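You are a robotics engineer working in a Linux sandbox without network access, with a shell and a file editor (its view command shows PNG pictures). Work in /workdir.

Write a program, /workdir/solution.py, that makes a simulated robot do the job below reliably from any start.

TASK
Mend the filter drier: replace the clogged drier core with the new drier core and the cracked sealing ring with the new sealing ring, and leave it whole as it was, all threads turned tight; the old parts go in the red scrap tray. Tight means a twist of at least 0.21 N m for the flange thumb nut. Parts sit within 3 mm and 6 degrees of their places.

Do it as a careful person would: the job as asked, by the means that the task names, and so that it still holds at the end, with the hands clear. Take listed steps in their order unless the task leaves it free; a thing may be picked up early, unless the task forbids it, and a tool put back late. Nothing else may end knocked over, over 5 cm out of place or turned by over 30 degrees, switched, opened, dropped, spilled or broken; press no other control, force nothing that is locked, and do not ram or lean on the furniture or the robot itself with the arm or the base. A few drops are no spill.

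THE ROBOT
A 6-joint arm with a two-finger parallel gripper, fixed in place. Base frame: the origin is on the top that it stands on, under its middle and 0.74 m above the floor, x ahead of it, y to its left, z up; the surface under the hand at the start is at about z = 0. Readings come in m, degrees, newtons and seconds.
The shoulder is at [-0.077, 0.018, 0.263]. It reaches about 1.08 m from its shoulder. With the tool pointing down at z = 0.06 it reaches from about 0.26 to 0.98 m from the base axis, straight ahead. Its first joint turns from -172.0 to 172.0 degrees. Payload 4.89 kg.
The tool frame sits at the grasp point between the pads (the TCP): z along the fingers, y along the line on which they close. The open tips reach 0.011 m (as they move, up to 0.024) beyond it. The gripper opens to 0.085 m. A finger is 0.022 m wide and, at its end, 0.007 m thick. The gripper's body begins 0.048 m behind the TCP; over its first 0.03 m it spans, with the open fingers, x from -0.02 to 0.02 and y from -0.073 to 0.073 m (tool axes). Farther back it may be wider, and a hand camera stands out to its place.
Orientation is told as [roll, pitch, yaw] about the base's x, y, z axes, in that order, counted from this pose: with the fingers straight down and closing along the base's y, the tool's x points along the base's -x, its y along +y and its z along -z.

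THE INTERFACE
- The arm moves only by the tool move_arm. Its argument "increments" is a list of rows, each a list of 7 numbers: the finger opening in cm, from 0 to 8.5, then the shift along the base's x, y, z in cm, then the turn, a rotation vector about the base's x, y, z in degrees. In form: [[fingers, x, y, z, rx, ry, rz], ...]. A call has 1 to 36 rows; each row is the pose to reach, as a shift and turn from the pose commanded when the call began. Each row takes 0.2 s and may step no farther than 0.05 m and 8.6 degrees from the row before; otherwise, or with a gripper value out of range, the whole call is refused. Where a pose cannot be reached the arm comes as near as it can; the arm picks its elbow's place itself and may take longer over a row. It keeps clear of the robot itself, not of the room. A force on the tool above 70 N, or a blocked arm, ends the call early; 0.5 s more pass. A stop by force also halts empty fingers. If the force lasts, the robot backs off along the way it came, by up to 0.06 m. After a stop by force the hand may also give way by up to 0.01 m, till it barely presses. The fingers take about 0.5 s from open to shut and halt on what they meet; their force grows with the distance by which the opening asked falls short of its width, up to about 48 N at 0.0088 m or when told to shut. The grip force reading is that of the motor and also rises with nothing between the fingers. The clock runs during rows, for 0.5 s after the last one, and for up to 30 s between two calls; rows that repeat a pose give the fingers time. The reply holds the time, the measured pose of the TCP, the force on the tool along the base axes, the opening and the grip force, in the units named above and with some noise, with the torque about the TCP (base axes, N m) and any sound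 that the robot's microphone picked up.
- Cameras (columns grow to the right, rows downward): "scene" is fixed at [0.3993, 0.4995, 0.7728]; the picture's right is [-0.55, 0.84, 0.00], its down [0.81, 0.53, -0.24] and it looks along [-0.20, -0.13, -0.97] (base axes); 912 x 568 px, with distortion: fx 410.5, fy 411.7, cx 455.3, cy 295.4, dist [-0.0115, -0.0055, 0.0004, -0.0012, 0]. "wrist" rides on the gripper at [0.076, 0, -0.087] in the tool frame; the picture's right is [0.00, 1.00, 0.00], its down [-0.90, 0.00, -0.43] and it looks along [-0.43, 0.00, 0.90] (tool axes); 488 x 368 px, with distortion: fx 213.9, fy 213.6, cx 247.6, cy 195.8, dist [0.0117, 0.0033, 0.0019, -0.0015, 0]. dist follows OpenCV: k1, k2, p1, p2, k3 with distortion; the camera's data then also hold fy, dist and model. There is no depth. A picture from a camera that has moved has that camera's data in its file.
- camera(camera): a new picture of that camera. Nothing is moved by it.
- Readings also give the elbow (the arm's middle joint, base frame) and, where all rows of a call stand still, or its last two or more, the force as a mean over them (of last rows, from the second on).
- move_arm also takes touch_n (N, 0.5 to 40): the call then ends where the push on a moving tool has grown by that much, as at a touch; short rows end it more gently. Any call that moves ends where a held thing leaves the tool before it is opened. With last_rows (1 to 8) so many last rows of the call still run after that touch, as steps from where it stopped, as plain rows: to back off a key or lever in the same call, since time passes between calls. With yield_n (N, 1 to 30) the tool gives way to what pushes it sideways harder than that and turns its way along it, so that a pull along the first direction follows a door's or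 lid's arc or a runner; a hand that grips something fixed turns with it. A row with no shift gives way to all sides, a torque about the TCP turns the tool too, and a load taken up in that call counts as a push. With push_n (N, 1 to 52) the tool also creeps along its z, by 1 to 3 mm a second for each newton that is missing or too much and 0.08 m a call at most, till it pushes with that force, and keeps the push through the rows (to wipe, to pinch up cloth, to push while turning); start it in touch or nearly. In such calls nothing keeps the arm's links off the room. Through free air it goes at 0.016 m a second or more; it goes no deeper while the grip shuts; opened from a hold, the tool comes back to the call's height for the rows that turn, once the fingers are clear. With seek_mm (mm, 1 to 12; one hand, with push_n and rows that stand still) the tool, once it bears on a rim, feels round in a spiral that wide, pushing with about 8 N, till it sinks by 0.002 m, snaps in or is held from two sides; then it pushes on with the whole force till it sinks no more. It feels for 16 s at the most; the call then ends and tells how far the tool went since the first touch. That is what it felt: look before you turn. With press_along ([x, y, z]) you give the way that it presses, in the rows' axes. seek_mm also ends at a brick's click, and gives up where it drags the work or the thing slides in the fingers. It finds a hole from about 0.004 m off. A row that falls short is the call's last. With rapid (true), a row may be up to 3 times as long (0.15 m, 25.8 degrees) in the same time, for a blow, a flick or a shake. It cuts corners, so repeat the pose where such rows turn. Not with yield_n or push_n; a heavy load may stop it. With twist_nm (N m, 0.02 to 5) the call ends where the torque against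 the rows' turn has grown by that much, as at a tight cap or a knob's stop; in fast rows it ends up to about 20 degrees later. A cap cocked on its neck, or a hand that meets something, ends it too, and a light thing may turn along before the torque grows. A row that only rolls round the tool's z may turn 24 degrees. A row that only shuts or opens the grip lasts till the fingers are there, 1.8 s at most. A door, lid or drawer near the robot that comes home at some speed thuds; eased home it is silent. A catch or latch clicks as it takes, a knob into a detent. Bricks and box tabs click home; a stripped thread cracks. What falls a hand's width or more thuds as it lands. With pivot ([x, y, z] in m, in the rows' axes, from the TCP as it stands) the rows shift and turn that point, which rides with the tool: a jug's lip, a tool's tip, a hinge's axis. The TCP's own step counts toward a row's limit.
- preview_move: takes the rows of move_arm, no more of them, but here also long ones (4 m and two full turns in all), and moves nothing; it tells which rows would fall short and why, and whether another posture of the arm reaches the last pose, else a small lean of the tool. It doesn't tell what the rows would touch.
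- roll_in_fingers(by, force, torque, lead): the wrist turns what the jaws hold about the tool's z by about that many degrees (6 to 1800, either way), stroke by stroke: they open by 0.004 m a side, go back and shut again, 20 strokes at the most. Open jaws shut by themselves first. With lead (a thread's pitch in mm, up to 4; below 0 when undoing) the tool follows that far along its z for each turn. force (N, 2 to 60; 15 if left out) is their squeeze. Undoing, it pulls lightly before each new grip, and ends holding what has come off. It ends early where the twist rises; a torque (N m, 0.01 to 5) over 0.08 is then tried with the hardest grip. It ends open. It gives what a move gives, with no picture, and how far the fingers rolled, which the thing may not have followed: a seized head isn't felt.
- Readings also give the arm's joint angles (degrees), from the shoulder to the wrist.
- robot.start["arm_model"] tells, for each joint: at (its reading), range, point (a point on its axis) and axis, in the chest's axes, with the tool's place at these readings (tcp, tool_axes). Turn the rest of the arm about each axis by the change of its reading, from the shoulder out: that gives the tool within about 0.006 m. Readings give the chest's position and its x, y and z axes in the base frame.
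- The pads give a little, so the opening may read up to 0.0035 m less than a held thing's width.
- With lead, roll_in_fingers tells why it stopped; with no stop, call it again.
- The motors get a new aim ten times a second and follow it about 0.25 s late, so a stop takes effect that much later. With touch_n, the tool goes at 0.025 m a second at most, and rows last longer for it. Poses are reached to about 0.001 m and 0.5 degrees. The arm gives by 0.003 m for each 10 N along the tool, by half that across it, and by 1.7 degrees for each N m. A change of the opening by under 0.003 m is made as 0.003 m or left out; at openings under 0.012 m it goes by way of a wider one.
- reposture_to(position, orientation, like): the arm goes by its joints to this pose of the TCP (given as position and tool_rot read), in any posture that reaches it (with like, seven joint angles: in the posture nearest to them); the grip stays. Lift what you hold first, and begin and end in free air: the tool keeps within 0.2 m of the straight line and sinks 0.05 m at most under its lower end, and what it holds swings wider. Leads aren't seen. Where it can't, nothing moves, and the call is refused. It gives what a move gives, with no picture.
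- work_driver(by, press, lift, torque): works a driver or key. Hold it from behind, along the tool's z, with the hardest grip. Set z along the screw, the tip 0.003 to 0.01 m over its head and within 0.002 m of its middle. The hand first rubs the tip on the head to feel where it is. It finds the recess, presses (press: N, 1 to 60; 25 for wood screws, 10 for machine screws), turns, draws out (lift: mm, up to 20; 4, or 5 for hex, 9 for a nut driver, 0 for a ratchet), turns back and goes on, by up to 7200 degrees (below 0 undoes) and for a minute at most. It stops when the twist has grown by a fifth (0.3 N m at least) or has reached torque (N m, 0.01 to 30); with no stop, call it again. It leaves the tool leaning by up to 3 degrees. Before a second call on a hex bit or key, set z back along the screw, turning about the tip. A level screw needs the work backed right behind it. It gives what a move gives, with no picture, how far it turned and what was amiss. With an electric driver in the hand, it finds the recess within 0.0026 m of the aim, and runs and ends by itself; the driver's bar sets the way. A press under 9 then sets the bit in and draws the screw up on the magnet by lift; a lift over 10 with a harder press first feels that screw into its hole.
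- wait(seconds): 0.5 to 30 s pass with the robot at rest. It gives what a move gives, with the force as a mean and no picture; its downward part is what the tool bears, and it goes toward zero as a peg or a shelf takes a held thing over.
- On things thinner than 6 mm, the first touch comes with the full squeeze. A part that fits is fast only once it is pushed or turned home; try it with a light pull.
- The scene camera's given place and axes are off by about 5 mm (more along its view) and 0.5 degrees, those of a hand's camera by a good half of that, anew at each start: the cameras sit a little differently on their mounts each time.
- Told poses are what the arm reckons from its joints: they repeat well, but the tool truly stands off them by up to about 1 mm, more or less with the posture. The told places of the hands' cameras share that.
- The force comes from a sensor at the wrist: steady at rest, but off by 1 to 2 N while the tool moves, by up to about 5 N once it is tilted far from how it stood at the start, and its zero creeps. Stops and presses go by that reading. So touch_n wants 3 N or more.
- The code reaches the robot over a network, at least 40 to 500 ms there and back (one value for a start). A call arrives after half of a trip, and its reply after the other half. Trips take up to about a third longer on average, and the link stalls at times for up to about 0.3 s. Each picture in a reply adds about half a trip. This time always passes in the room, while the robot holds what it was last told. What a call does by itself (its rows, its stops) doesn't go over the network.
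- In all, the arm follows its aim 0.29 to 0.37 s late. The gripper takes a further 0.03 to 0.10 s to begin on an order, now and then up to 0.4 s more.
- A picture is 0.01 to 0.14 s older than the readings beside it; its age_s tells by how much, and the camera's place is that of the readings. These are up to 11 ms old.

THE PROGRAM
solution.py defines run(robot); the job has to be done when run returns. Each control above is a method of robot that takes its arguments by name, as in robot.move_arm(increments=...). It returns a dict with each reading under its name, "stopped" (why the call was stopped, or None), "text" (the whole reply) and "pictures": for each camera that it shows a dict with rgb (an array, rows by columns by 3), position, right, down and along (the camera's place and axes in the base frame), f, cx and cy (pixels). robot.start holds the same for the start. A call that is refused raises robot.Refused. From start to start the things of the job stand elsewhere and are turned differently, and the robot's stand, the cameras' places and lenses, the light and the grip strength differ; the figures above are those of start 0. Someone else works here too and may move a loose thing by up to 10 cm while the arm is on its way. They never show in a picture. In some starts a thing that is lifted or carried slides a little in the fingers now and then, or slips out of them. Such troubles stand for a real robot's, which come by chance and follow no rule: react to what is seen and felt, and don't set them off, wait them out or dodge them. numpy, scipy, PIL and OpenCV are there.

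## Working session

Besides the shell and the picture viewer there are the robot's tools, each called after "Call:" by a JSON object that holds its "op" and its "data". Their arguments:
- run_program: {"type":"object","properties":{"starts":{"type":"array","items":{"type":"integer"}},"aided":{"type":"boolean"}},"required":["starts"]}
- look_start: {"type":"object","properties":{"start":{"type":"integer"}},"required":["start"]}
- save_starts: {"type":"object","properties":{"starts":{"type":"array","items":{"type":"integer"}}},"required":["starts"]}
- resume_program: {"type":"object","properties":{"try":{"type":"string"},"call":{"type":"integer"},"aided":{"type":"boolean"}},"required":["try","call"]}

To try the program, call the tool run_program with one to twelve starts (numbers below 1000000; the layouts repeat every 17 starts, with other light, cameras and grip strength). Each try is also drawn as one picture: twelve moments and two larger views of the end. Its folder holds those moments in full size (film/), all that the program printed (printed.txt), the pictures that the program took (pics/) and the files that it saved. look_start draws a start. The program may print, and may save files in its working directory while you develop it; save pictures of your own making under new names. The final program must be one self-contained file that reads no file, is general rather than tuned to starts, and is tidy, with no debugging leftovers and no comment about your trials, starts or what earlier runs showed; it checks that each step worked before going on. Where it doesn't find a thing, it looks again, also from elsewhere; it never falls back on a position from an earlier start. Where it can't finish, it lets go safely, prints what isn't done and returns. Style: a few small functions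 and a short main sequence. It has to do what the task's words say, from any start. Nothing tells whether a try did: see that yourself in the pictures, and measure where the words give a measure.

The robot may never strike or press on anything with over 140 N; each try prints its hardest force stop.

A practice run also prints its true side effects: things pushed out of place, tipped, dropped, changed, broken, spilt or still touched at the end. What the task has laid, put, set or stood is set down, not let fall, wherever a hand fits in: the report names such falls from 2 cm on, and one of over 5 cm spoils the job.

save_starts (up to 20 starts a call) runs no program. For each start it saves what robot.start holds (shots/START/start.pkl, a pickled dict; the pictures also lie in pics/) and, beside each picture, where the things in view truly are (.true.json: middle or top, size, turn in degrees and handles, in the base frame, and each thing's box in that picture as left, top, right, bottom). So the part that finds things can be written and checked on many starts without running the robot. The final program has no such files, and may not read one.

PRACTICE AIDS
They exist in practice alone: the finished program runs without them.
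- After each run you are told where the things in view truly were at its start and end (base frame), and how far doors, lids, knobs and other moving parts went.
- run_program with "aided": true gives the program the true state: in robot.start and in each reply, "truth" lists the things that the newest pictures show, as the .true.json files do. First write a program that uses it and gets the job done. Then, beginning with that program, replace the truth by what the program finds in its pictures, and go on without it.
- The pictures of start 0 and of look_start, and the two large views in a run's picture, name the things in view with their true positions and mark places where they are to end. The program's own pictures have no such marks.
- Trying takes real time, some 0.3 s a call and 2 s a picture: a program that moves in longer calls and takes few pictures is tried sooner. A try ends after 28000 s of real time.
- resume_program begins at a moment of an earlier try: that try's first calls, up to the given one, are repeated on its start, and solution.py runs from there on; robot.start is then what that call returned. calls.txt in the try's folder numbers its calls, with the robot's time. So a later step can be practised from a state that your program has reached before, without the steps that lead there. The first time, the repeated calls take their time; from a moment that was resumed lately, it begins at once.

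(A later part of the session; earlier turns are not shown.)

View /workdir/m1.png

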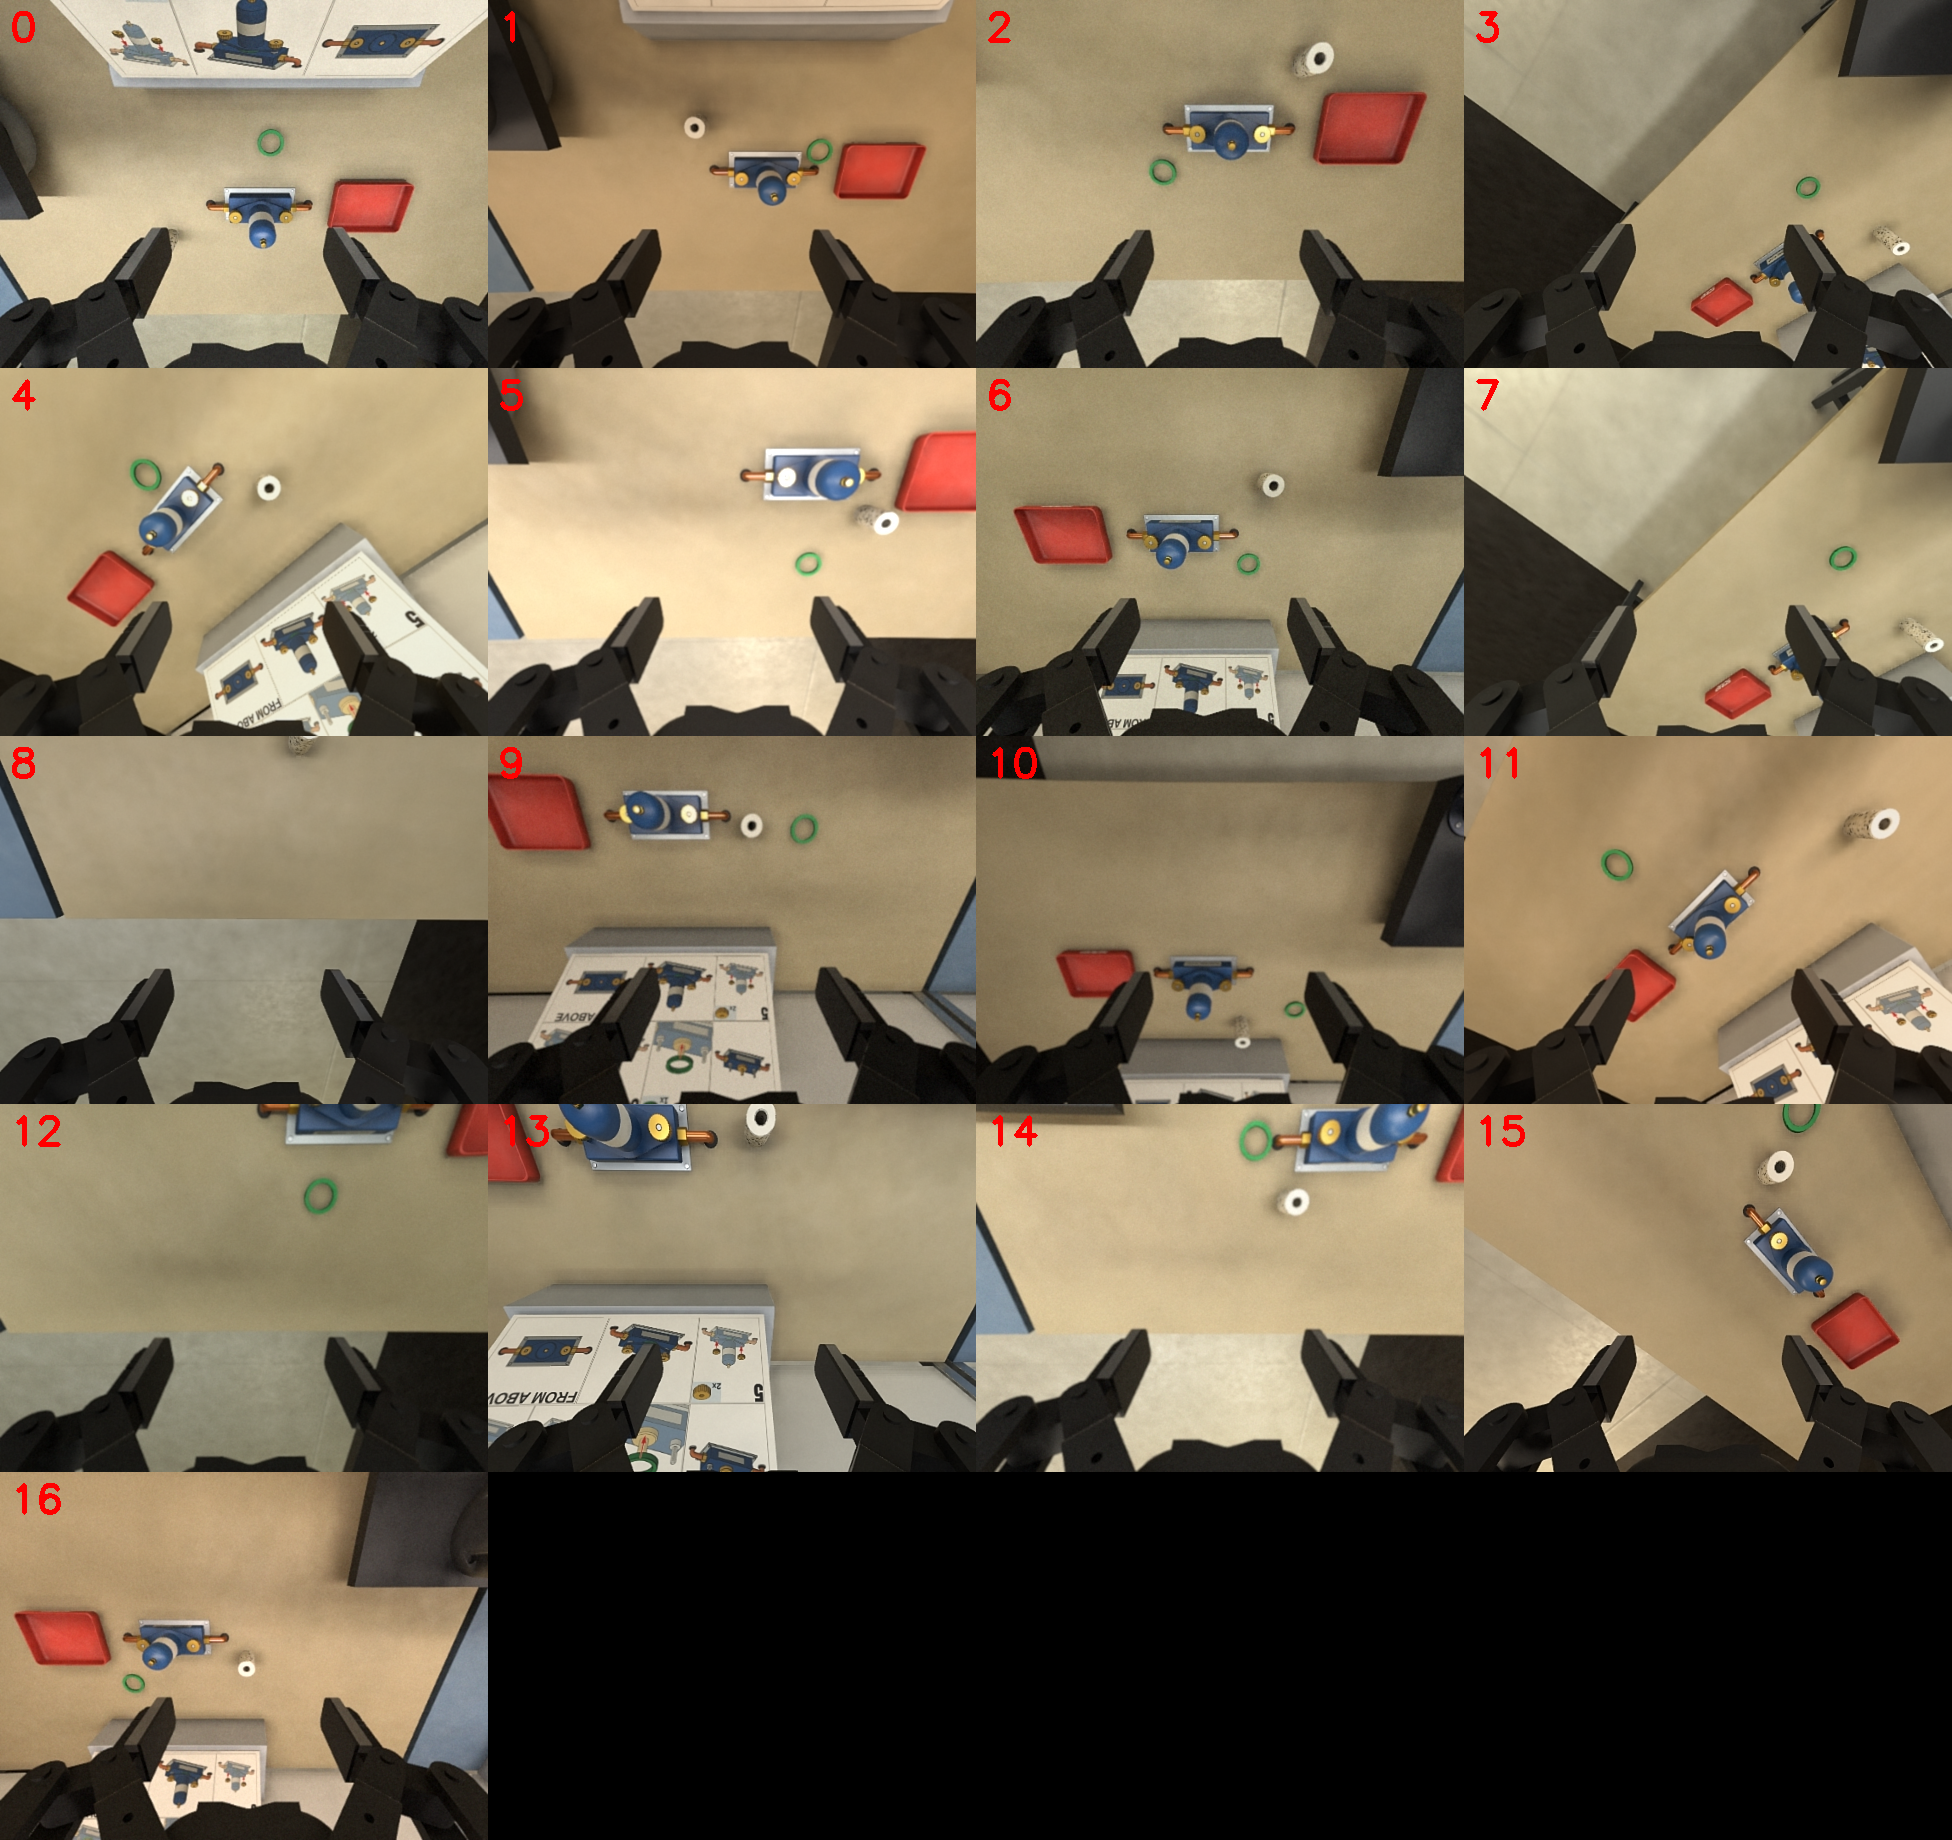

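View /workdir/m2.png

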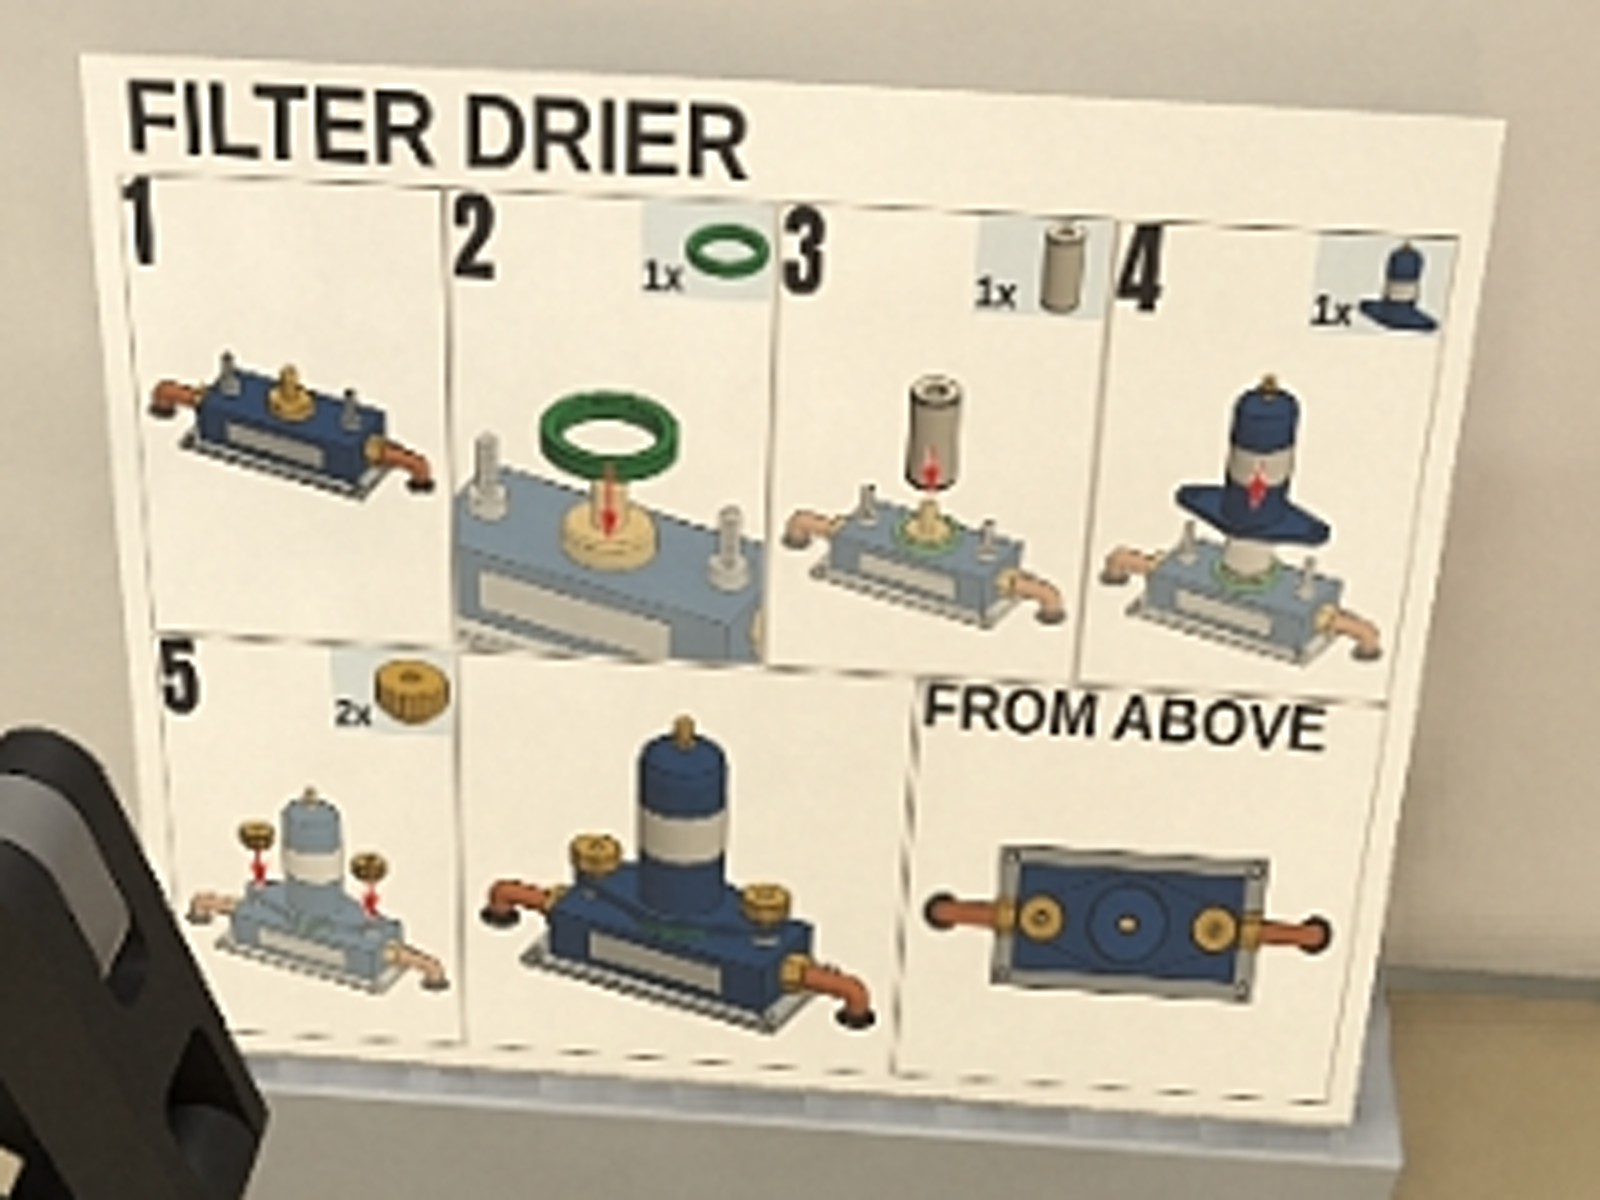

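```bash
cd /workdir; mkdir -p dev; cat > dev/base.py <<'EOF'
import numpy as np, cv2, pickle
from scipy.spatial.transform import Rotation as Rot
R0=np.diag([-1.,1,-1])
class H:
    def __init__(s,robot):
        s.r=robot; s.last=robot.start; s.w=min(8.5,robot.start['width']*100); s.n=0
    def keep(s,rep,tag=''):
        if 'position' in rep: s.last=rep
        print(tag,'t',rep.get('clock'),rep.get('position'),rep.get('tool_rot'),'F',rep.get('contact_force'),'T',rep.get('ft_torque'),'w',rep.get('width'),rep.get('gripper_force'),'j7',rep.get('joint angles',[0])[-1],rep.get('stopped'),list(rep.get('pictures',{})))
        ex=[l for l in rep['text'].split('\n') if l.split(':')[0] not in ('clock','position','tool_rot','contact_force','ft_torque','width','gripper_force','joint angles','elbow','chest position','chest axes')]
        if ex: print('    ',ex)
        return rep
    @property
    def p(s): return np.array(s.last['position'])
    @property
    def rot(s): return Rot.from_euler('xyz',s.last['tool_rot'],degrees=True)
    def go(s,p,yaw=None,w=None,pitch=0,step=0.04,dyaw=None,hold=0,tag='go',**kw):
        if w is not None: s.w=w
        d=np.array(p)-s.p
        if yaw is None: yaw=s.last['tool_rot'][2]
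        rv=(Rot.from_euler('xyz',[0,pitch,yaw],degrees=True)*s.rot.inv()).as_rotvec(degrees=True)
        n=int(max(1,np.ceil(np.linalg.norm(d)/step),np.ceil(np.linalg.norm(rv)/8)))
        rows=[[s.w,*(d*100*k/n),*(rv*k/n)] for k in range(1,n+1)]
        rows+= [rows[-1]]*hold
        return s.keep(s.r.move_arm(increments=[[float(x) for x in r] for r in rows],**kw),tag)
    def rel(s,d=(0,0,0),dyaw=0,w=None,n=1,hold=0,tag='rel',**kw):
        if w is not None: s.w=w
        d=np.array(d,float)
        rows=[[s.w,*(d*100*k/n),0,0,dyaw*k/n] for k in range(1,n+1)]
        rows+= [rows[-1]]*hold
        return s.keep(s.r.move_arm(increments=[[float(x) for x in r] for r in rows],**kw),tag)
    def shot(s,name,cam='wrist'):
        rep=s.r.camera(camera=cam)
        pic=rep['pictures'][cam]
        pickle.dump({'pic':dict(pic),'pos':s.last['position'],'rot':s.last['tool_rot'],'w':s.last['width'],'truth':rep.get('truth')},open(f'{name}.pkl','wb'))
        cv2.imwrite(f'{name}.png',pic['rgb'][:,:,::-1])
        return rep
def truth(rep,name):
    t=rep['truth']
    if isinstance(t,dict): t=t['things']
    return [a for a in t if a['name']==name]
EOF
cat > dev/e1.py <<'EOF'
def run(robot):
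    h=H(robot)
    print(robot.start['truth'])
    sh=truth(robot.start,'drier shell')[0]
    c=np.array(sh['centre']); c[2]=0; yaw=sh['yaw']; u=np.array([np.cos(np.radians(yaw)),np.sin(np.radians(yaw)),0]); Z=np.array([0,0,1.])
    h.go(c+0.33*Z,yaw=0)
    r=h.go(c+0.22*Z,yaw=0); print(r['text']); print(r.keys())
    r=h.shot('a0'); print(r['text'], r.keys())
    n=c-0.056*u
    h.go(n+0.22*Z,yaw=yaw,w=4.0)
    h.shot('a1')
    h.go(n+0.15*Z,yaw=yaw,touch_n=6)
    h.shot('a2')
    h.go(n+0.10*Z,yaw=yaw,touch_n=6)
    h.shot('a3')
    h.go(n+0.075*Z,yaw=yaw,touch_n=6)
    h.shot('a4'); h.shot('a4s','scene')
    for k in range(8):
        r=h.rel(dyaw=5,touch_n=4,twist_nm=0.1)
        if r['stopped']: break
    h.shot('a5'); h.shot('a5s','scene')
    h.go(n+0.075*Z,yaw=yaw)
    h.rel(w=0,hold=3)
    h.shot('a6')
    h.rel(w=4,hold=3)
    r=h.keep(robot.roll_in_fingers(by=-30,force=40,lead=-1.0),'roll'); print(r['text'])
    h.shot('a7')
EOF
cat dev/base.py dev/e1.py > solution.py
```

```text
(no output)
```

Call:
{"op": "run_program", "data": {"starts": [0], "aided": true}}

```text
start 0: the program ran to its end; ended at 46 s after 28 calls; force stops 0; side effects: none; picture: runs/002_start0/film.png
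truly, at the start (base frame, m): new drier core middle [0.262, 0.361, 0.038], turned 111.0 degrees; new sealing ring middle [0.019, 0.611, 0.004], turned 176.0 degrees; drier shell middle [0.17, 0.59, 0.103], turned 90.0 degrees; flange thumb nut middle [0.17, 0.534, 0.058], turned 90.0 degrees; flange thumb nut middle [0.17, 0.646, 0.058], turned 90.0 degrees; scrap top [0.17, 0.85, 0.004], turned 90.0 degrees; drier leaflet middle [-0.194, 0.59, 0.243], turned 90.0 degrees
truly, at the end (base frame, m): new drier core middle [0.262, 0.361, 0.038], turned 111.0 degrees; new sealing ring middle [0.019, 0.611, 0.004], turned 176.0 degrees; drier shell middle [0.17, 0.59, 0.103], turned 90.0 degrees; flange thumb nut middle [0.17, 0.534, 0.058], turned 120.0 degrees; flange thumb nut middle [0.17, 0.646, 0.058], turned 90.0 degrees; scrap top [0.17, 0.85, 0.004], turned 90.0 degrees; red scrap tray middle [0.17, 0.85, 0.015], turned 90.0 degrees; drier leaflet middle [-0.194, 0.59, 0.243], turned 90.0 degrees

     ["joints allow a turn about the tool's z of: [210.0, -140.0]"]
rel t 24.0 [0.1699, 0.5341, 0.0781] [-0.1, -0.1, 105.0] F [0.5, 0.7, 0.6] T [-0.1, 0.09, -0.01] w 0.0405 0.1 j7 -40.9 None []
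     ["joints allow a turn about the tool's z of: [210.0, -130.0]"]
rel t 25.3 [0.17, 0.5341, 0.078] [-0.1, -0.1, 110.0] F [0.1, 0.1, -0.1] T [-0.01, 0.01, -0.01] w 0.0405 0.0 j7 -45.9 None []
     ["joints allow a turn about the tool's z of: [220.0, -130.0]"]
rel t 26.6 [0.17, 0.5341, 0.078] [-0.1, -0.1, 115.0] F [0.0, 0.6, 0.3] T [-0.08, 0.01, 0.0] w 0.0405 0.0 j7 -50.9 None []
     ["joints allow a turn about the tool's z of: [220.0, -120.0]"]
rel t 27.8 [0.17, 0.5341, 0.078] [-0.1, -0.1, 119.9] F [0.1, 0.5, 0.0] T [-0.05, 0.02, -0.01] w 0.0405 0.0 j7 -55.8 None []
     ["joints allow a turn about the tool's z of: [230.0, -120.0]"]
rel t 29.1 [0.17, 0.5341, 0.0779] [-0.1, -0.1, 125.2] F [0.1, 0.5, 0.1] T [-0.08, 0.01, 0.01] w 0.0405 0.1 j7 -61.1 None []
     ["joints allow a turn about the tool's z of: [230.0, -110.0]"]
rel t 30.4 [0.17, 0.5341, 0.0779] [0.0, -0.1, 129.9] F [0.1, 0.7, 0.6] T [-0.1, 0.02, 0.0] w 0.0405 0.1 j7 -65.9 None []
     ["joints allow a turn about the tool's z of: [240.0, -110.0]"]
go t 33.8 [0.1696, 0.5346, 0.0779] [-0.3, -0.3, 90.2] F [-2.3, 1.7, 6.3] T [0.13, -0.18, 0.13] w 0.04 0.0 j7 -25.9 None []
     ["joints allow a turn about the tool's z of: [200.0, -150.0]"]
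rel t 35.8 [0.1697, 0.5349, 0.0778] [-0.2, -0.6, 90.0] F [-4.9, -12.4, 16.0] T [2.15, -0.06, 0.09] w 0.0275 47.9 j7 -25.8 None []
     ['mean force: [-3.54, 0.7, 8.05]', "joints allow a turn about the tool's z of: [200.0, -150.0]"]
rel t 39.0 [0.1697, 0.5348, 0.0777] [-0.1, -0.7, 90.0] F [0.3, 0.5, 0.2] T [-0.06, 0.05, 0.0] w 0.04 0.0 j7 -25.8 None []
     ['mean force: [0.18, 0.58, 0.27]', "joints allow a turn about the tool's z of: [200.0, -150.0]"]
roll t 44.9 [0.1694, 0.5357, 0.0783] [0.1, -0.1, 120.3] F [0.1, 0.7, 0.3] T [-0.09, 0.04, -0.01] w 0.0421 0.0 j7 -56.1 None []
     ['mean force: [-0.37, 0.38, 0.36]', 'fingers rolled: -30.0', 'strokes: 1']
clock: 44.9
position: [0.1694, 0.5357, 0.0783]
tool_rot: [0.1, -0.1, 120.3]
contact_force: [0.1, 0.7, 0.3]
mean force: [-0.37, 0.38, 0.36]
ft_torque: [-0.09, 0.04, -0.01]
width: 0.0421
gripper_force: 0.0
joint angles: [64.2, 28.1, 0.0, 116.0, 144.1, 89.9, -56.1]
elbow: [0.141, 0.1831, 0.638]
chest position: [0.0002, 0.0, 0.263]
chest axes: [[1.0, 0.0, 0.0], [0.0, 1.0, 0.0], [0.0, 0.0, 1.0]]
fingers rolled: -30.0
strokes: 1
```

```bash
cd /workdir; ls runs/002_start0 runs/002_start0/pics; head -60 runs/002_start0/printed.txt | cut -c1-260; cat > dev/mont.py <<'EOF'
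import sys,cv2,numpy as np
def mont(files,out='m1.png',cols=3,scale=1.0,crop=None):
    ims=[]
    for f in files:
        im=cv2.imread(f) if isinstance(f,str) else f
        if crop: im=im[crop[1]:crop[3],crop[0]:crop[2]]
        im=cv2.resize(im,None,fx=scale,fy=scale,interpolation=cv2.INTER_CUBIC if scale>1 else cv2.INTER_AREA)
        if isinstance(f,str): cv2.putText(im,f.split('/')[-1][:-4],(5,18),0,0.6,(0,0,255),2)
        ims.append(im)
    h=max(i.shape[0] for i in ims); w=max(i.shape[1] for i in ims)
    ims=[cv2.copyMakeBorder(i,0,h-i.shape[0],0,w-i.shape[1],cv2.BORDER_CONSTANT) for i in ims]
    while len(ims)%cols: ims.append(ims[0]*0)
    cv2.imwrite(out,np.vstack([np.hstack(ims[i:i+cols]) for i in range(0,len(ims),cols)]))
if __name__=='__main__':
    mont(sys.argv[3:],cols=int(sys.argv[1]),scale=float(sys.argv[2]))
EOF
d=runs/002_start0; python3 dev/mont.py 3 1.3 $d/a0.png $d/a1.png $d/a2.png $d/a3.png $d/a4.png $d/a6.png
```

```text
runs/002_start0:
a0.pkl
a0.png
a1.pkl
a1.png
a2.pkl
a2.png
a3.pkl
a3.png
a4.pkl
a4.png
a4s.pkl
a4s.png
a5.pkl
a5.png
a5s.pkl
a5s.png
a6.pkl
a6.png
a7.pkl
a7.png
calls.txt
film
film.png
pics
printed.txt
solution.py

runs/002_start0/pics:
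000_scene.json
000_scene.png
000_wrist.json
000_wrist.png
003_wrist.json
003_wrist.png
006_wrist.json
006_wrist.png
008_wrist.json
008_wrist.png
011_wrist.json
011_wrist.png
013_wrist.json
013_wrist.png
014_scene.json
014_scene.png
025_wrist.json
025_wrist.png
026_scene.json
026_scene.png
029_wrist.json
029_wrist.png
034_wrist.json
034_wrist.png
[{'name': 'new drier core', 'centre': [0.262, 0.361, 0.038], 'size': [0.037, 0.037, 0.075], 'yaw': 111.0, 'tilt': 0, 'foot_top_z': [0.0, 0.075]}, {'name': 'new sealing ring', 'centre': [0.019, 0.611, 0.004], 'size': [0.055, 0.055, 0.008], 'yaw': 176.0, 'tilt':
go t 1.9 [0.1705, 0.59, 0.3299] [-0.1, 0.1, 0.1] F [0.5, 0.4, -0.2] T [-0.07, 0.06, 0.0] w 0.0853 0.0 j7 66.4 None []
     ["joints allow a turn about the tool's z of: [100.0, -240.0]"]
go t 3.5 [0.1692, 0.5895, 0.2195] [-0.1, 0.0, 0.0] F [0.1, 0.4, 0.2] T [-0.06, 0.01, 0.0] w 0.0853 0.1 j7 66.6 None []
     ["joints allow a turn about the tool's z of: [100.0, -240.0]"]
clock: 3.5
position: [0.1692, 0.5895, 0.2195]
tool_rot: [-0.1, 0.0, 0.0]
contact_force: [0.1, 0.4, 0.2]
ft_torque: [-0.06, 0.01, 0.0]
width: 0.0853
gripper_force: 0.1
joint angles: [66.6, 20.3, 0.0, 100.3, 120.6, 90.0, 66.6]
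elbow: [0.1122, 0.138, 0.662]
joints allow a turn about the tool's z of: [100.0, -240.0]
chest position: [0.0002, 0.0, 0.263]
chest axes: [[1.0, 0.0, 0.0], [0.0, 1.0, 0.0], [0.0, 0.0, 1.0]]
dict_keys(['stopped', 'text', 'clock', 'position', 'tool_rot', 'contact_force', 'ft_torque', 'width', 'gripper_force', 'joint angles', 'elbow', "joints allow a turn about the tool's z of", 'chest position', 'chest axes', 'truth', 'pictures'])
taken dict_keys(['stopped', 'text', 'taken', 'truth', 'pictures'])
go t 7.7 [0.1705, 0.5343, 0.2201] [0.4, -0.2, 90.1] F [0.3, 0.6, 0.3] T [-0.09, 0.05, -0.01] w 0.04 0.0 j7 -26.2 None []
     ["joints allow a turn about the tool's z of: [200.0, -150.0]"]
go t 12.2 [0.1698, 0.534, 0.1505] [-0.1, 0.0, 89.9] F [0.1, 0.6, 0.3] T [-0.08, 0.0, 0.0] w 0.04 0.1 j7 -25.8 None []
     ["joints allow a turn about the tool's z of: [200.0, -150.0]"]
go t 16.0 [0.17, 0.5341, 0.0998] [-0.1, 0.0, 89.9] F [0.1, 0.5, 0.5] T [-0.06, 0.01, 0.01] w 0.04 0.1 j7 -25.8 None []
     ["joints allow a turn about the tool's z of: [200.0, -150.0]"]
go t 18.9 [0.1699, 0.5341, 0.0781] [-0.1, -0.1, 89.9] F [0.4, 0.2, 0.9] T [-0.03, 0.07, 0.0] w 0.04 0.1 j7 -25.8 stopped in row 1: the force on the tool changed by as much as was asked; the commanded pose now lies on the row's line, as far along as the tool go
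     ["joints allow a turn about the tool's z of: [200.0, -150.0]", "stopped in row 1: the force on the tool changed by as much as was asked; the commanded pose now lies on the row's line, as far along as the tool got"]
rel t 21.5 [0.1699, 0.5342, 0.0781] [-0.1, -0.1, 94.9] F [0.4, 0.3, 0.6] T [-0.04, 0.06, 0.01] w 0.04 0.1 j7 -30.8 None []
     ["joints allow a turn about the tool's z of: [200.0, -140.0]"]
rel t 22.8 [0.1699, 0.5341, 0.0781] [-0.1, -0.1, 100.0] F [0.0, 0.2, 0.3] T [-0.02, 0.01, 0.0] w 0.04 0.1 j7 -35.9 None []
     ["joints allow a turn about the tool's z of: [210.0, -140.0]"]
rel t 24.0 [0.1699, 0.5341, 0.0781] [-0.1, -0.1, 105.0] F [0.5, 0.7, 0.6] T [-0.1, 0.09, -0.01] w 0.0405 0.1 j7 -40.9 None []
     ["joints allow a turn about the tool's z of: [210.0, -130.0]"]
rel t 25.3 [0.17, 0.5341, 0.078] [-0.1, -0.1, 110.0] F [0.1, 0.1, -0.1] T [-0.01, 0.01, -0.01] w 0.0405 0.0 j7 -45.9 None []
     ["joints allow a turn about the tool's z of: [220.0, -130.0]"]
rel t 26.6 [0.17, 0.5341, 0.078] [-0.1, -0.1, 115.0] F [0.0, 0.6, 0.3] T [-0.08, 0.01, 0.0] w 0.0405 0.0 j7 -50.9 None []
     ["joints allow a turn about the tool's z of: [220.0, -120.0]"]
rel t 27.8 [0.17, 0.5341, 0.078] [-0.1, -0.1, 119.9] F [0.1, 0.5, 0.0] T [-0.05, 0.02, -0.01] w 0.0405 0.0 j7 -55.8 None []
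     ["joints allow a turn about the tool's z of: [230.0, -120.0]"]
rel t 29.1 [0.17, 0.5341, 0.0779] [-0.1, -0.1, 125.2] F [0.1, 0.5, 0.1] T [-0.08, 0.01, 0.01] w 0.0405 0.1 j7 -61.1 None []
     ["joints allow a turn about the tool's z of: [230.0, -110.0]"]
rel t 30.4 [0.17, 0.5341, 0.0779] [0.0, -0.1, 129.9] F [0.1, 0.7, 0.6] T [-0.1, 0.02, 0.0] w 0.0405 0.1 j7 -65.9 None []
     ["joints allow a turn about the tool's z of: [240.0, -110.0]"]
go t 33.8 [0.1696, 0.5346, 0.0779] [-0.3, -0.3, 90.2] F [-2.3, 1.7, 6.3] T [0.13, -0.18, 0.13] w 0.04 0.0 j7 -25.9 None []
     ["joints allow a turn about the tool's z of: [200.0, -150.0]"]
rel t 35.8 [0.1697, 0.5349, 0.0778] [-0.2, -0.6, 90.0] F [-4.9, -12.4, 16.0] T [2.15, -0.06, 0.09] w 0.0275 47.9 j7 -25.8 None []
     ['mean force: [-3.54, 0.7, 8.05]', "joints allow a turn about the tool's z of: [200.0, -150.0]"]
rel t 39.0 [0.1697, 0.5348, 0.0777] [-0.1, -0.7, 90.0] F [0.3, 0.5, 0.2] T [-0.06, 0.05, 0.0] w 0.04 0.0 j7 -25.8 None []
     ['mean force: [0.18, 0.58, 0.27]', "joints allow a turn about the tool's z of: [200.0, -150.0]"]
roll t 44.9 [0.1694, 0.5357, 0.0783] [0.1, -0.1, 120.3] F [0.1, 0.7, 0.3] T [-0.09, 0.04, -0.01] w 0.0421 0.0 j7 -56.1 None []
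     ['mean force: [-0.37, 0.38, 0.36]', 'fingers rolled: -30.0', 'strokes: 1']
clock: 44.9
position: [0.1694, 0.5357, 0.0783]
tool_rot: [0.1, -0.1, 120.3]
contact_force: [0.1, 0.7, 0.3]
mean force: [-0.37, 0.38, 0.36]
ft_torque: [-0.09, 0.04, -0.01]
width: 0.0421
gripper_force: 0.0
joint angles: [64.2, 28.1, 0.0, 116.0, 144.1, 89.9, -56.1]
```

View /workdir/m1.png

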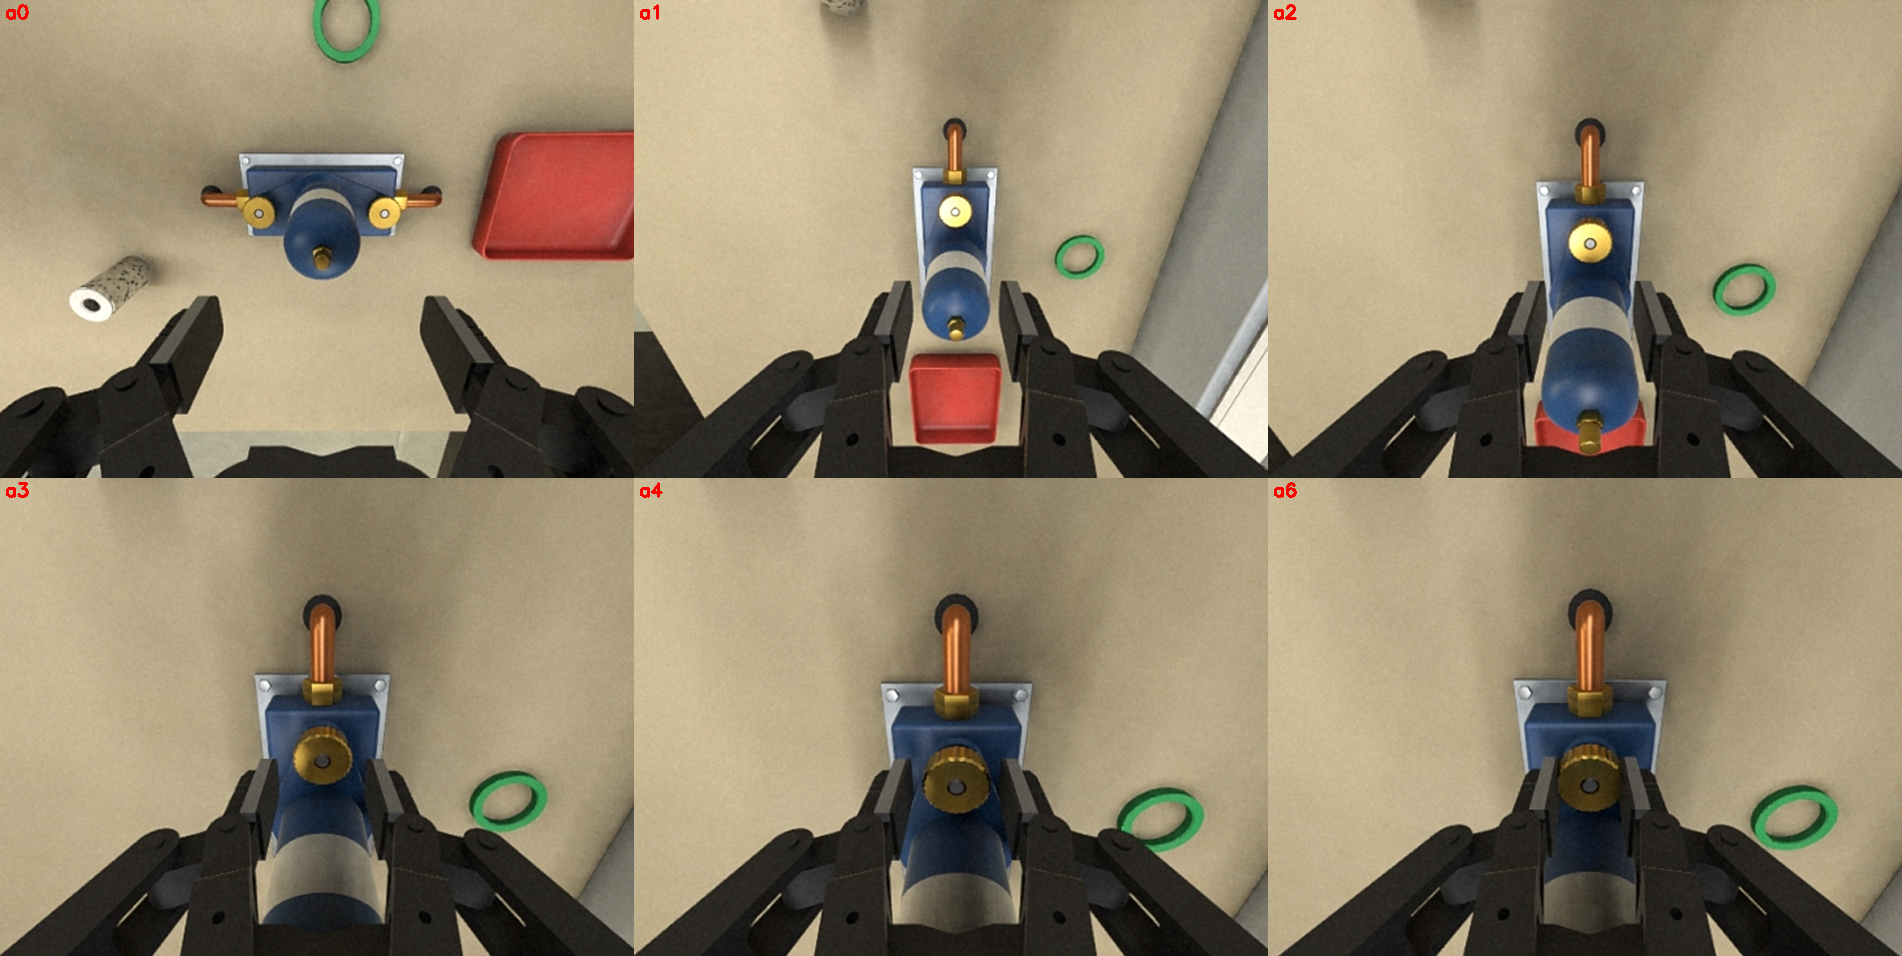

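View /workdir/runs/002_start0/film.png

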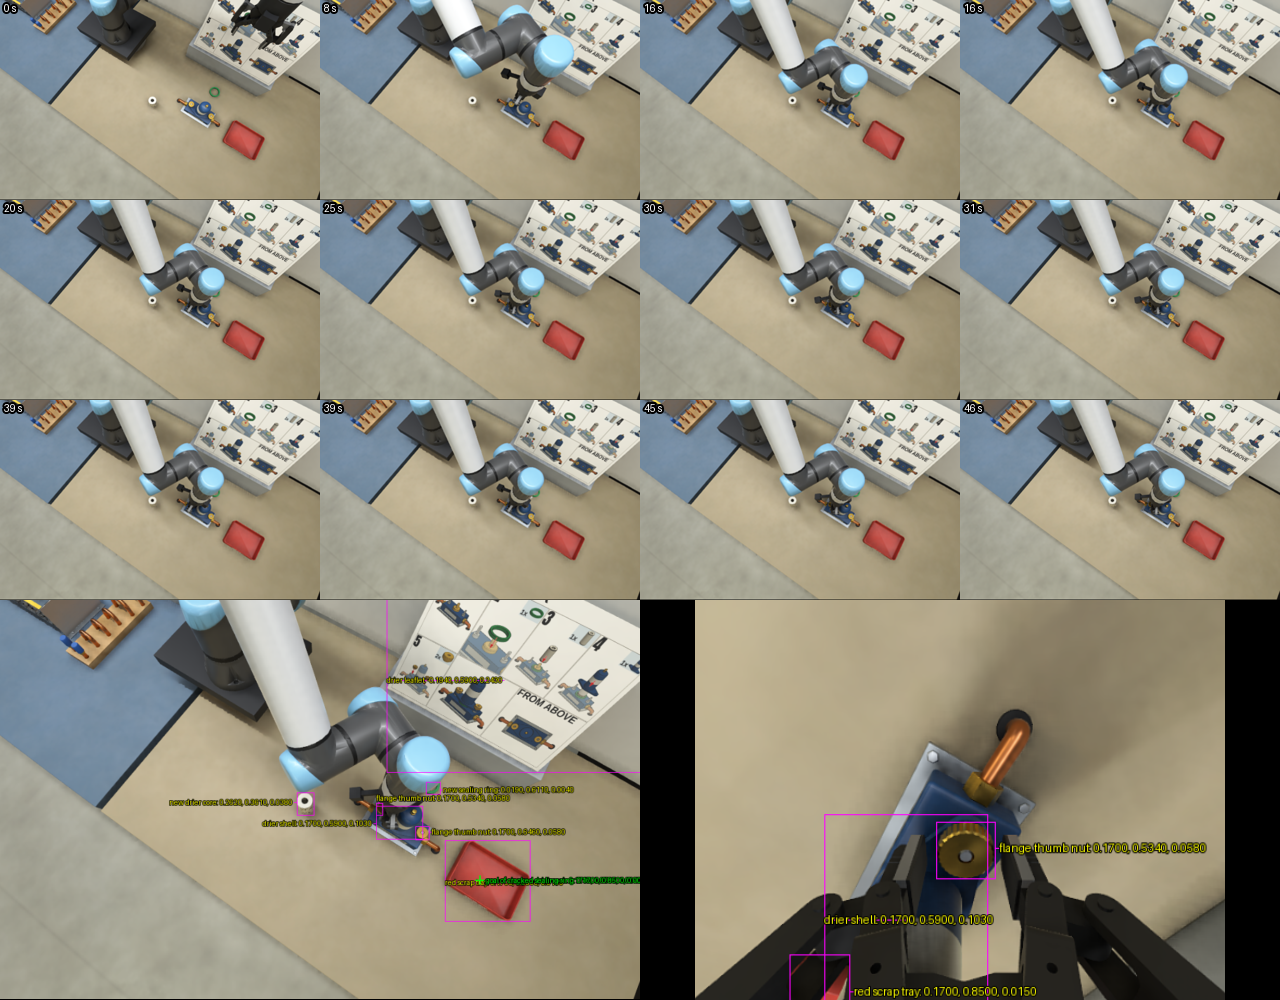

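```bash
cd /workdir; python3 - <<'EOF'
s=open('dev/base.py').read()
s=s.replace("'chest position','chest axes')]","'chest position','chest axes',\"joints allow a turn about the tool's z of\")]").replace("rep.get('stopped'),list(rep.get('pictures',{})))","(rep.get('stopped') or '')[:0],end='')").replace("if ex: print('    ',ex)","print('  ',[e[:110] for e in ex])")
open('dev/base.py','w').write(s)
EOF
cat > dev/e2.py <<'EOF'
def run(robot):
    h=H(robot)
    sh=truth(robot.start,'drier shell')[0]
    c=np.array(sh['centre']); c[2]=0; yaw=sh['yaw']; u=np.array([np.cos(np.radians(yaw)),np.sin(np.radians(yaw)),0]); Z=np.array([0,0,1.])
    n=c-0.056*u
    h.go(c+0.33*Z,yaw=0)
    h.go(n+0.22*Z,yaw=yaw,w=3.6)
    h.go(n+0.10*Z,yaw=yaw)
    h.go(n+0.081*Z,yaw=yaw,touch_n=5)
    for sg in (1,-1):
        h.go(n+0.081*Z,yaw=yaw+sg*35)
        for k in range(8):
            r=h.rel(dyaw=5*sg,touch_n=3,twist_nm=0.1)
            if r['stopped']: break
        h.go(n+0.081*Z,yaw=yaw)
    h.go(n+0.081*Z,yaw=yaw-35)
    z=0.081
    for k in range(40):
        r=h.keep(robot.roll_in_fingers(by=-70,force=30,lead=-1.0),'roll')
        if r['width']<0.03: break
        t=truth(robot.camera(camera='wrist'),'flange thumb nut') if k%3==0 else []
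        print([(a['centre'],a['yaw']) for a in t])
        if t: z=max(a['centre'][2] for a in t)+0.023
        h.go(n+z*Z,yaw=yaw-35,w=3.6)
    h.shot('a7')
EOF
cat dev/base.py dev/e2.py > solution.py
```

```text
(no output)
```

Call:
{"op": "run_program", "data": {"starts": [0], "aided": true}}

```text
start 0: the program ran to its end; ended at 460 s after 109 calls; force stops 0; side effects: none; picture: runs/003_start0/film.png
truly, at the start (base frame, m): new drier core middle [0.262, 0.361, 0.038], turned 111.0 degrees; new sealing ring middle [0.019, 0.611, 0.004], turned 176.0 degrees; drier shell middle [0.17, 0.59, 0.103], turned 90.0 degrees; flange thumb nut middle [0.17, 0.534, 0.058], turned 90.0 degrees; flange thumb nut middle [0.17, 0.646, 0.058], turned 90.0 degrees; scrap top [0.17, 0.85, 0.004], turned 90.0 degrees; drier leaflet middle [-0.194, 0.59, 0.243], turned 90.0 degrees
truly, at the end (base frame, m): new drier core middle [0.262, 0.361, 0.038], turned 111.0 degrees; new sealing ring middle [0.019, 0.611, 0.004], turned 176.0 degrees; drier shell middle [0.17, 0.59, 0.103], turned 90.0 degrees; flange thumb nut middle [0.17, 0.534, 0.066], turned -78.0 degrees; flange thumb nut middle [0.17, 0.646, 0.058], turned 90.0 degrees; scrap top [0.17, 0.85, 0.004], turned 90.0 degrees; red scrap tray middle [0.17, 0.85, 0.015], turned 90.0 degrees; drier leaflet middle [-0.194, 0.59, 0.243], turned 90.0 degrees
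-0.1, 55.1] F [0.4, -0.1, -0.3] T [0.01, 0.06, -0.03] w 0.0359 0.1 j7 9.1    []
roll t 390.7 [0.1699, 0.5342, 0.0896] [0.3, -0.2, 124.9] F [0.3, 0.0, -0.7] T [0.01, 0.06, -0.01] w 0.0448 0.0 j7 -60.9    ['mean force: [0.19, 0.1, -0.73]', 'fingers rolled: -70.0', 'strokes: 2']
[([0.17, 0.534, 0.066], -122.0), ([0.17, 0.646, 0.058], 90.0)]
go t 394.2 [0.1703, 0.5336, 0.0894] [0.0, 0.1, 55.0] F [0.2, -0.3, 0.0] T [0.03, 0.04, -0.01] w 0.0359 0.0 j7 9.1    []
roll t 401.9 [0.1699, 0.5338, 0.0892] [0.1, 0.3, 125.3] F [0.3, -0.1, -0.3] T [-0.01, 0.06, -0.01] w 0.0421 0.1 j7 -61.0    ['mean force: [0.24, -0.23, -0.27]', 'fingers rolled: -70.0', 'strokes: 2']
[]
go t 404.8 [0.1706, 0.534, 0.0891] [-0.2, 0.2, 54.6] F [0.3, -0.3, -0.3] T [0.05, 0.06, 0.0] w 0.0359 0.0 j7 9.5    []
roll t 412.2 [0.1698, 0.5339, 0.0887] [0.1, 0.2, 125.1] F [0.2, -0.5, -0.4] T [0.07, 0.02, 0.0] w 0.0448 0.1 j7 -60.8    ['mean force: [0.2, -0.45, -0.33]', 'fingers rolled: -70.0', 'strokes: 2']
[]
go t 415.0 [0.1704, 0.5345, 0.089] [-0.2, -0.1, 54.8] F [0.3, -0.2, -0.3] T [0.03, 0.03, -0.01] w 0.0359 0.0 j7 9.4    []
roll t 422.8 [0.1695, 0.5345, 0.0892] [0.0, 0.1, 124.7] F [0.7, 0.0, 0.1] T [0.01, 0.1, -0.01] w 0.0421 0.1 j7 -60.5    ['mean force: [0.43, -0.05, 0.04]', 'fingers rolled: -70.0', 'strokes: 2']
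[([0.17, 0.534, 0.066], 79.0), ([0.17, 0.646, 0.058], 90.0)]
go t 426.3 [0.1698, 0.5339, 0.089] [-0.1, 0.1, 54.8] F [0.4, -0.3, -0.5] T [0.03, 0.09, -0.02] w 0.0359 0.0 j7 9.4    []
roll t 434.0 [0.1697, 0.534, 0.0891] [0.2, 0.0, 125.2] F [0.5, 0.0, -0.2] T [0.01, 0.08, -0.02] w 0.0448 0.1 j7 -61.1    ['mean force: [0.38, -0.05, -0.37]', 'fingers rolled: -70.0', 'strokes: 2']
[]
go t 436.9 [0.1699, 0.5341, 0.0892] [-0.2, 0.3, 54.9] F [0.5, -0.2, -0.6] T [0.04, 0.08, 0.0] w 0.0359 0.0 j7 9.3    []
roll t 444.6 [0.1699, 0.5337, 0.0891] [0.0, 0.4, 125.0] F [0.1, 0.0, -0.7] T [-0.01, 0.02, -0.01] w 0.0421 0.0 j7 -60.7    ['mean force: [0.12, -0.01, -0.52]', 'fingers rolled: -70.0', 'strokes: 2']
[]
go t 447.4 [0.1708, 0.5342, 0.0896] [-0.1, 0.1, 54.6] F [0.4, 0.0, -0.6] T [0.01, 0.08, -0.03] w 0.0359 0.0 j7 9.5    []
roll t 455.1 [0.1696, 0.534, 0.0898] [0.1, -0.3, 124.6] F [0.5, 0.0, -0.4] T [0.01, 0.07, -0.01] w 0.0448 0.1 j7 -60.6    ['mean force: [0.41, 0.08, -0.39]', 'fingers rolled: -70.0', 'strokes: 2']
[([0.17, 0.534, 0.066], -78.0), ([0.17, 0.646, 0.058], 90.0)]
go t 458.7 [0.1697, 0.534, 0.0891] [-0.1, 0.1, 55.3] F [0.6, 0.0, -0.6] T [0.0, 0.1, -0.02] w 0.0359 0.0 j7 8.9    []
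```

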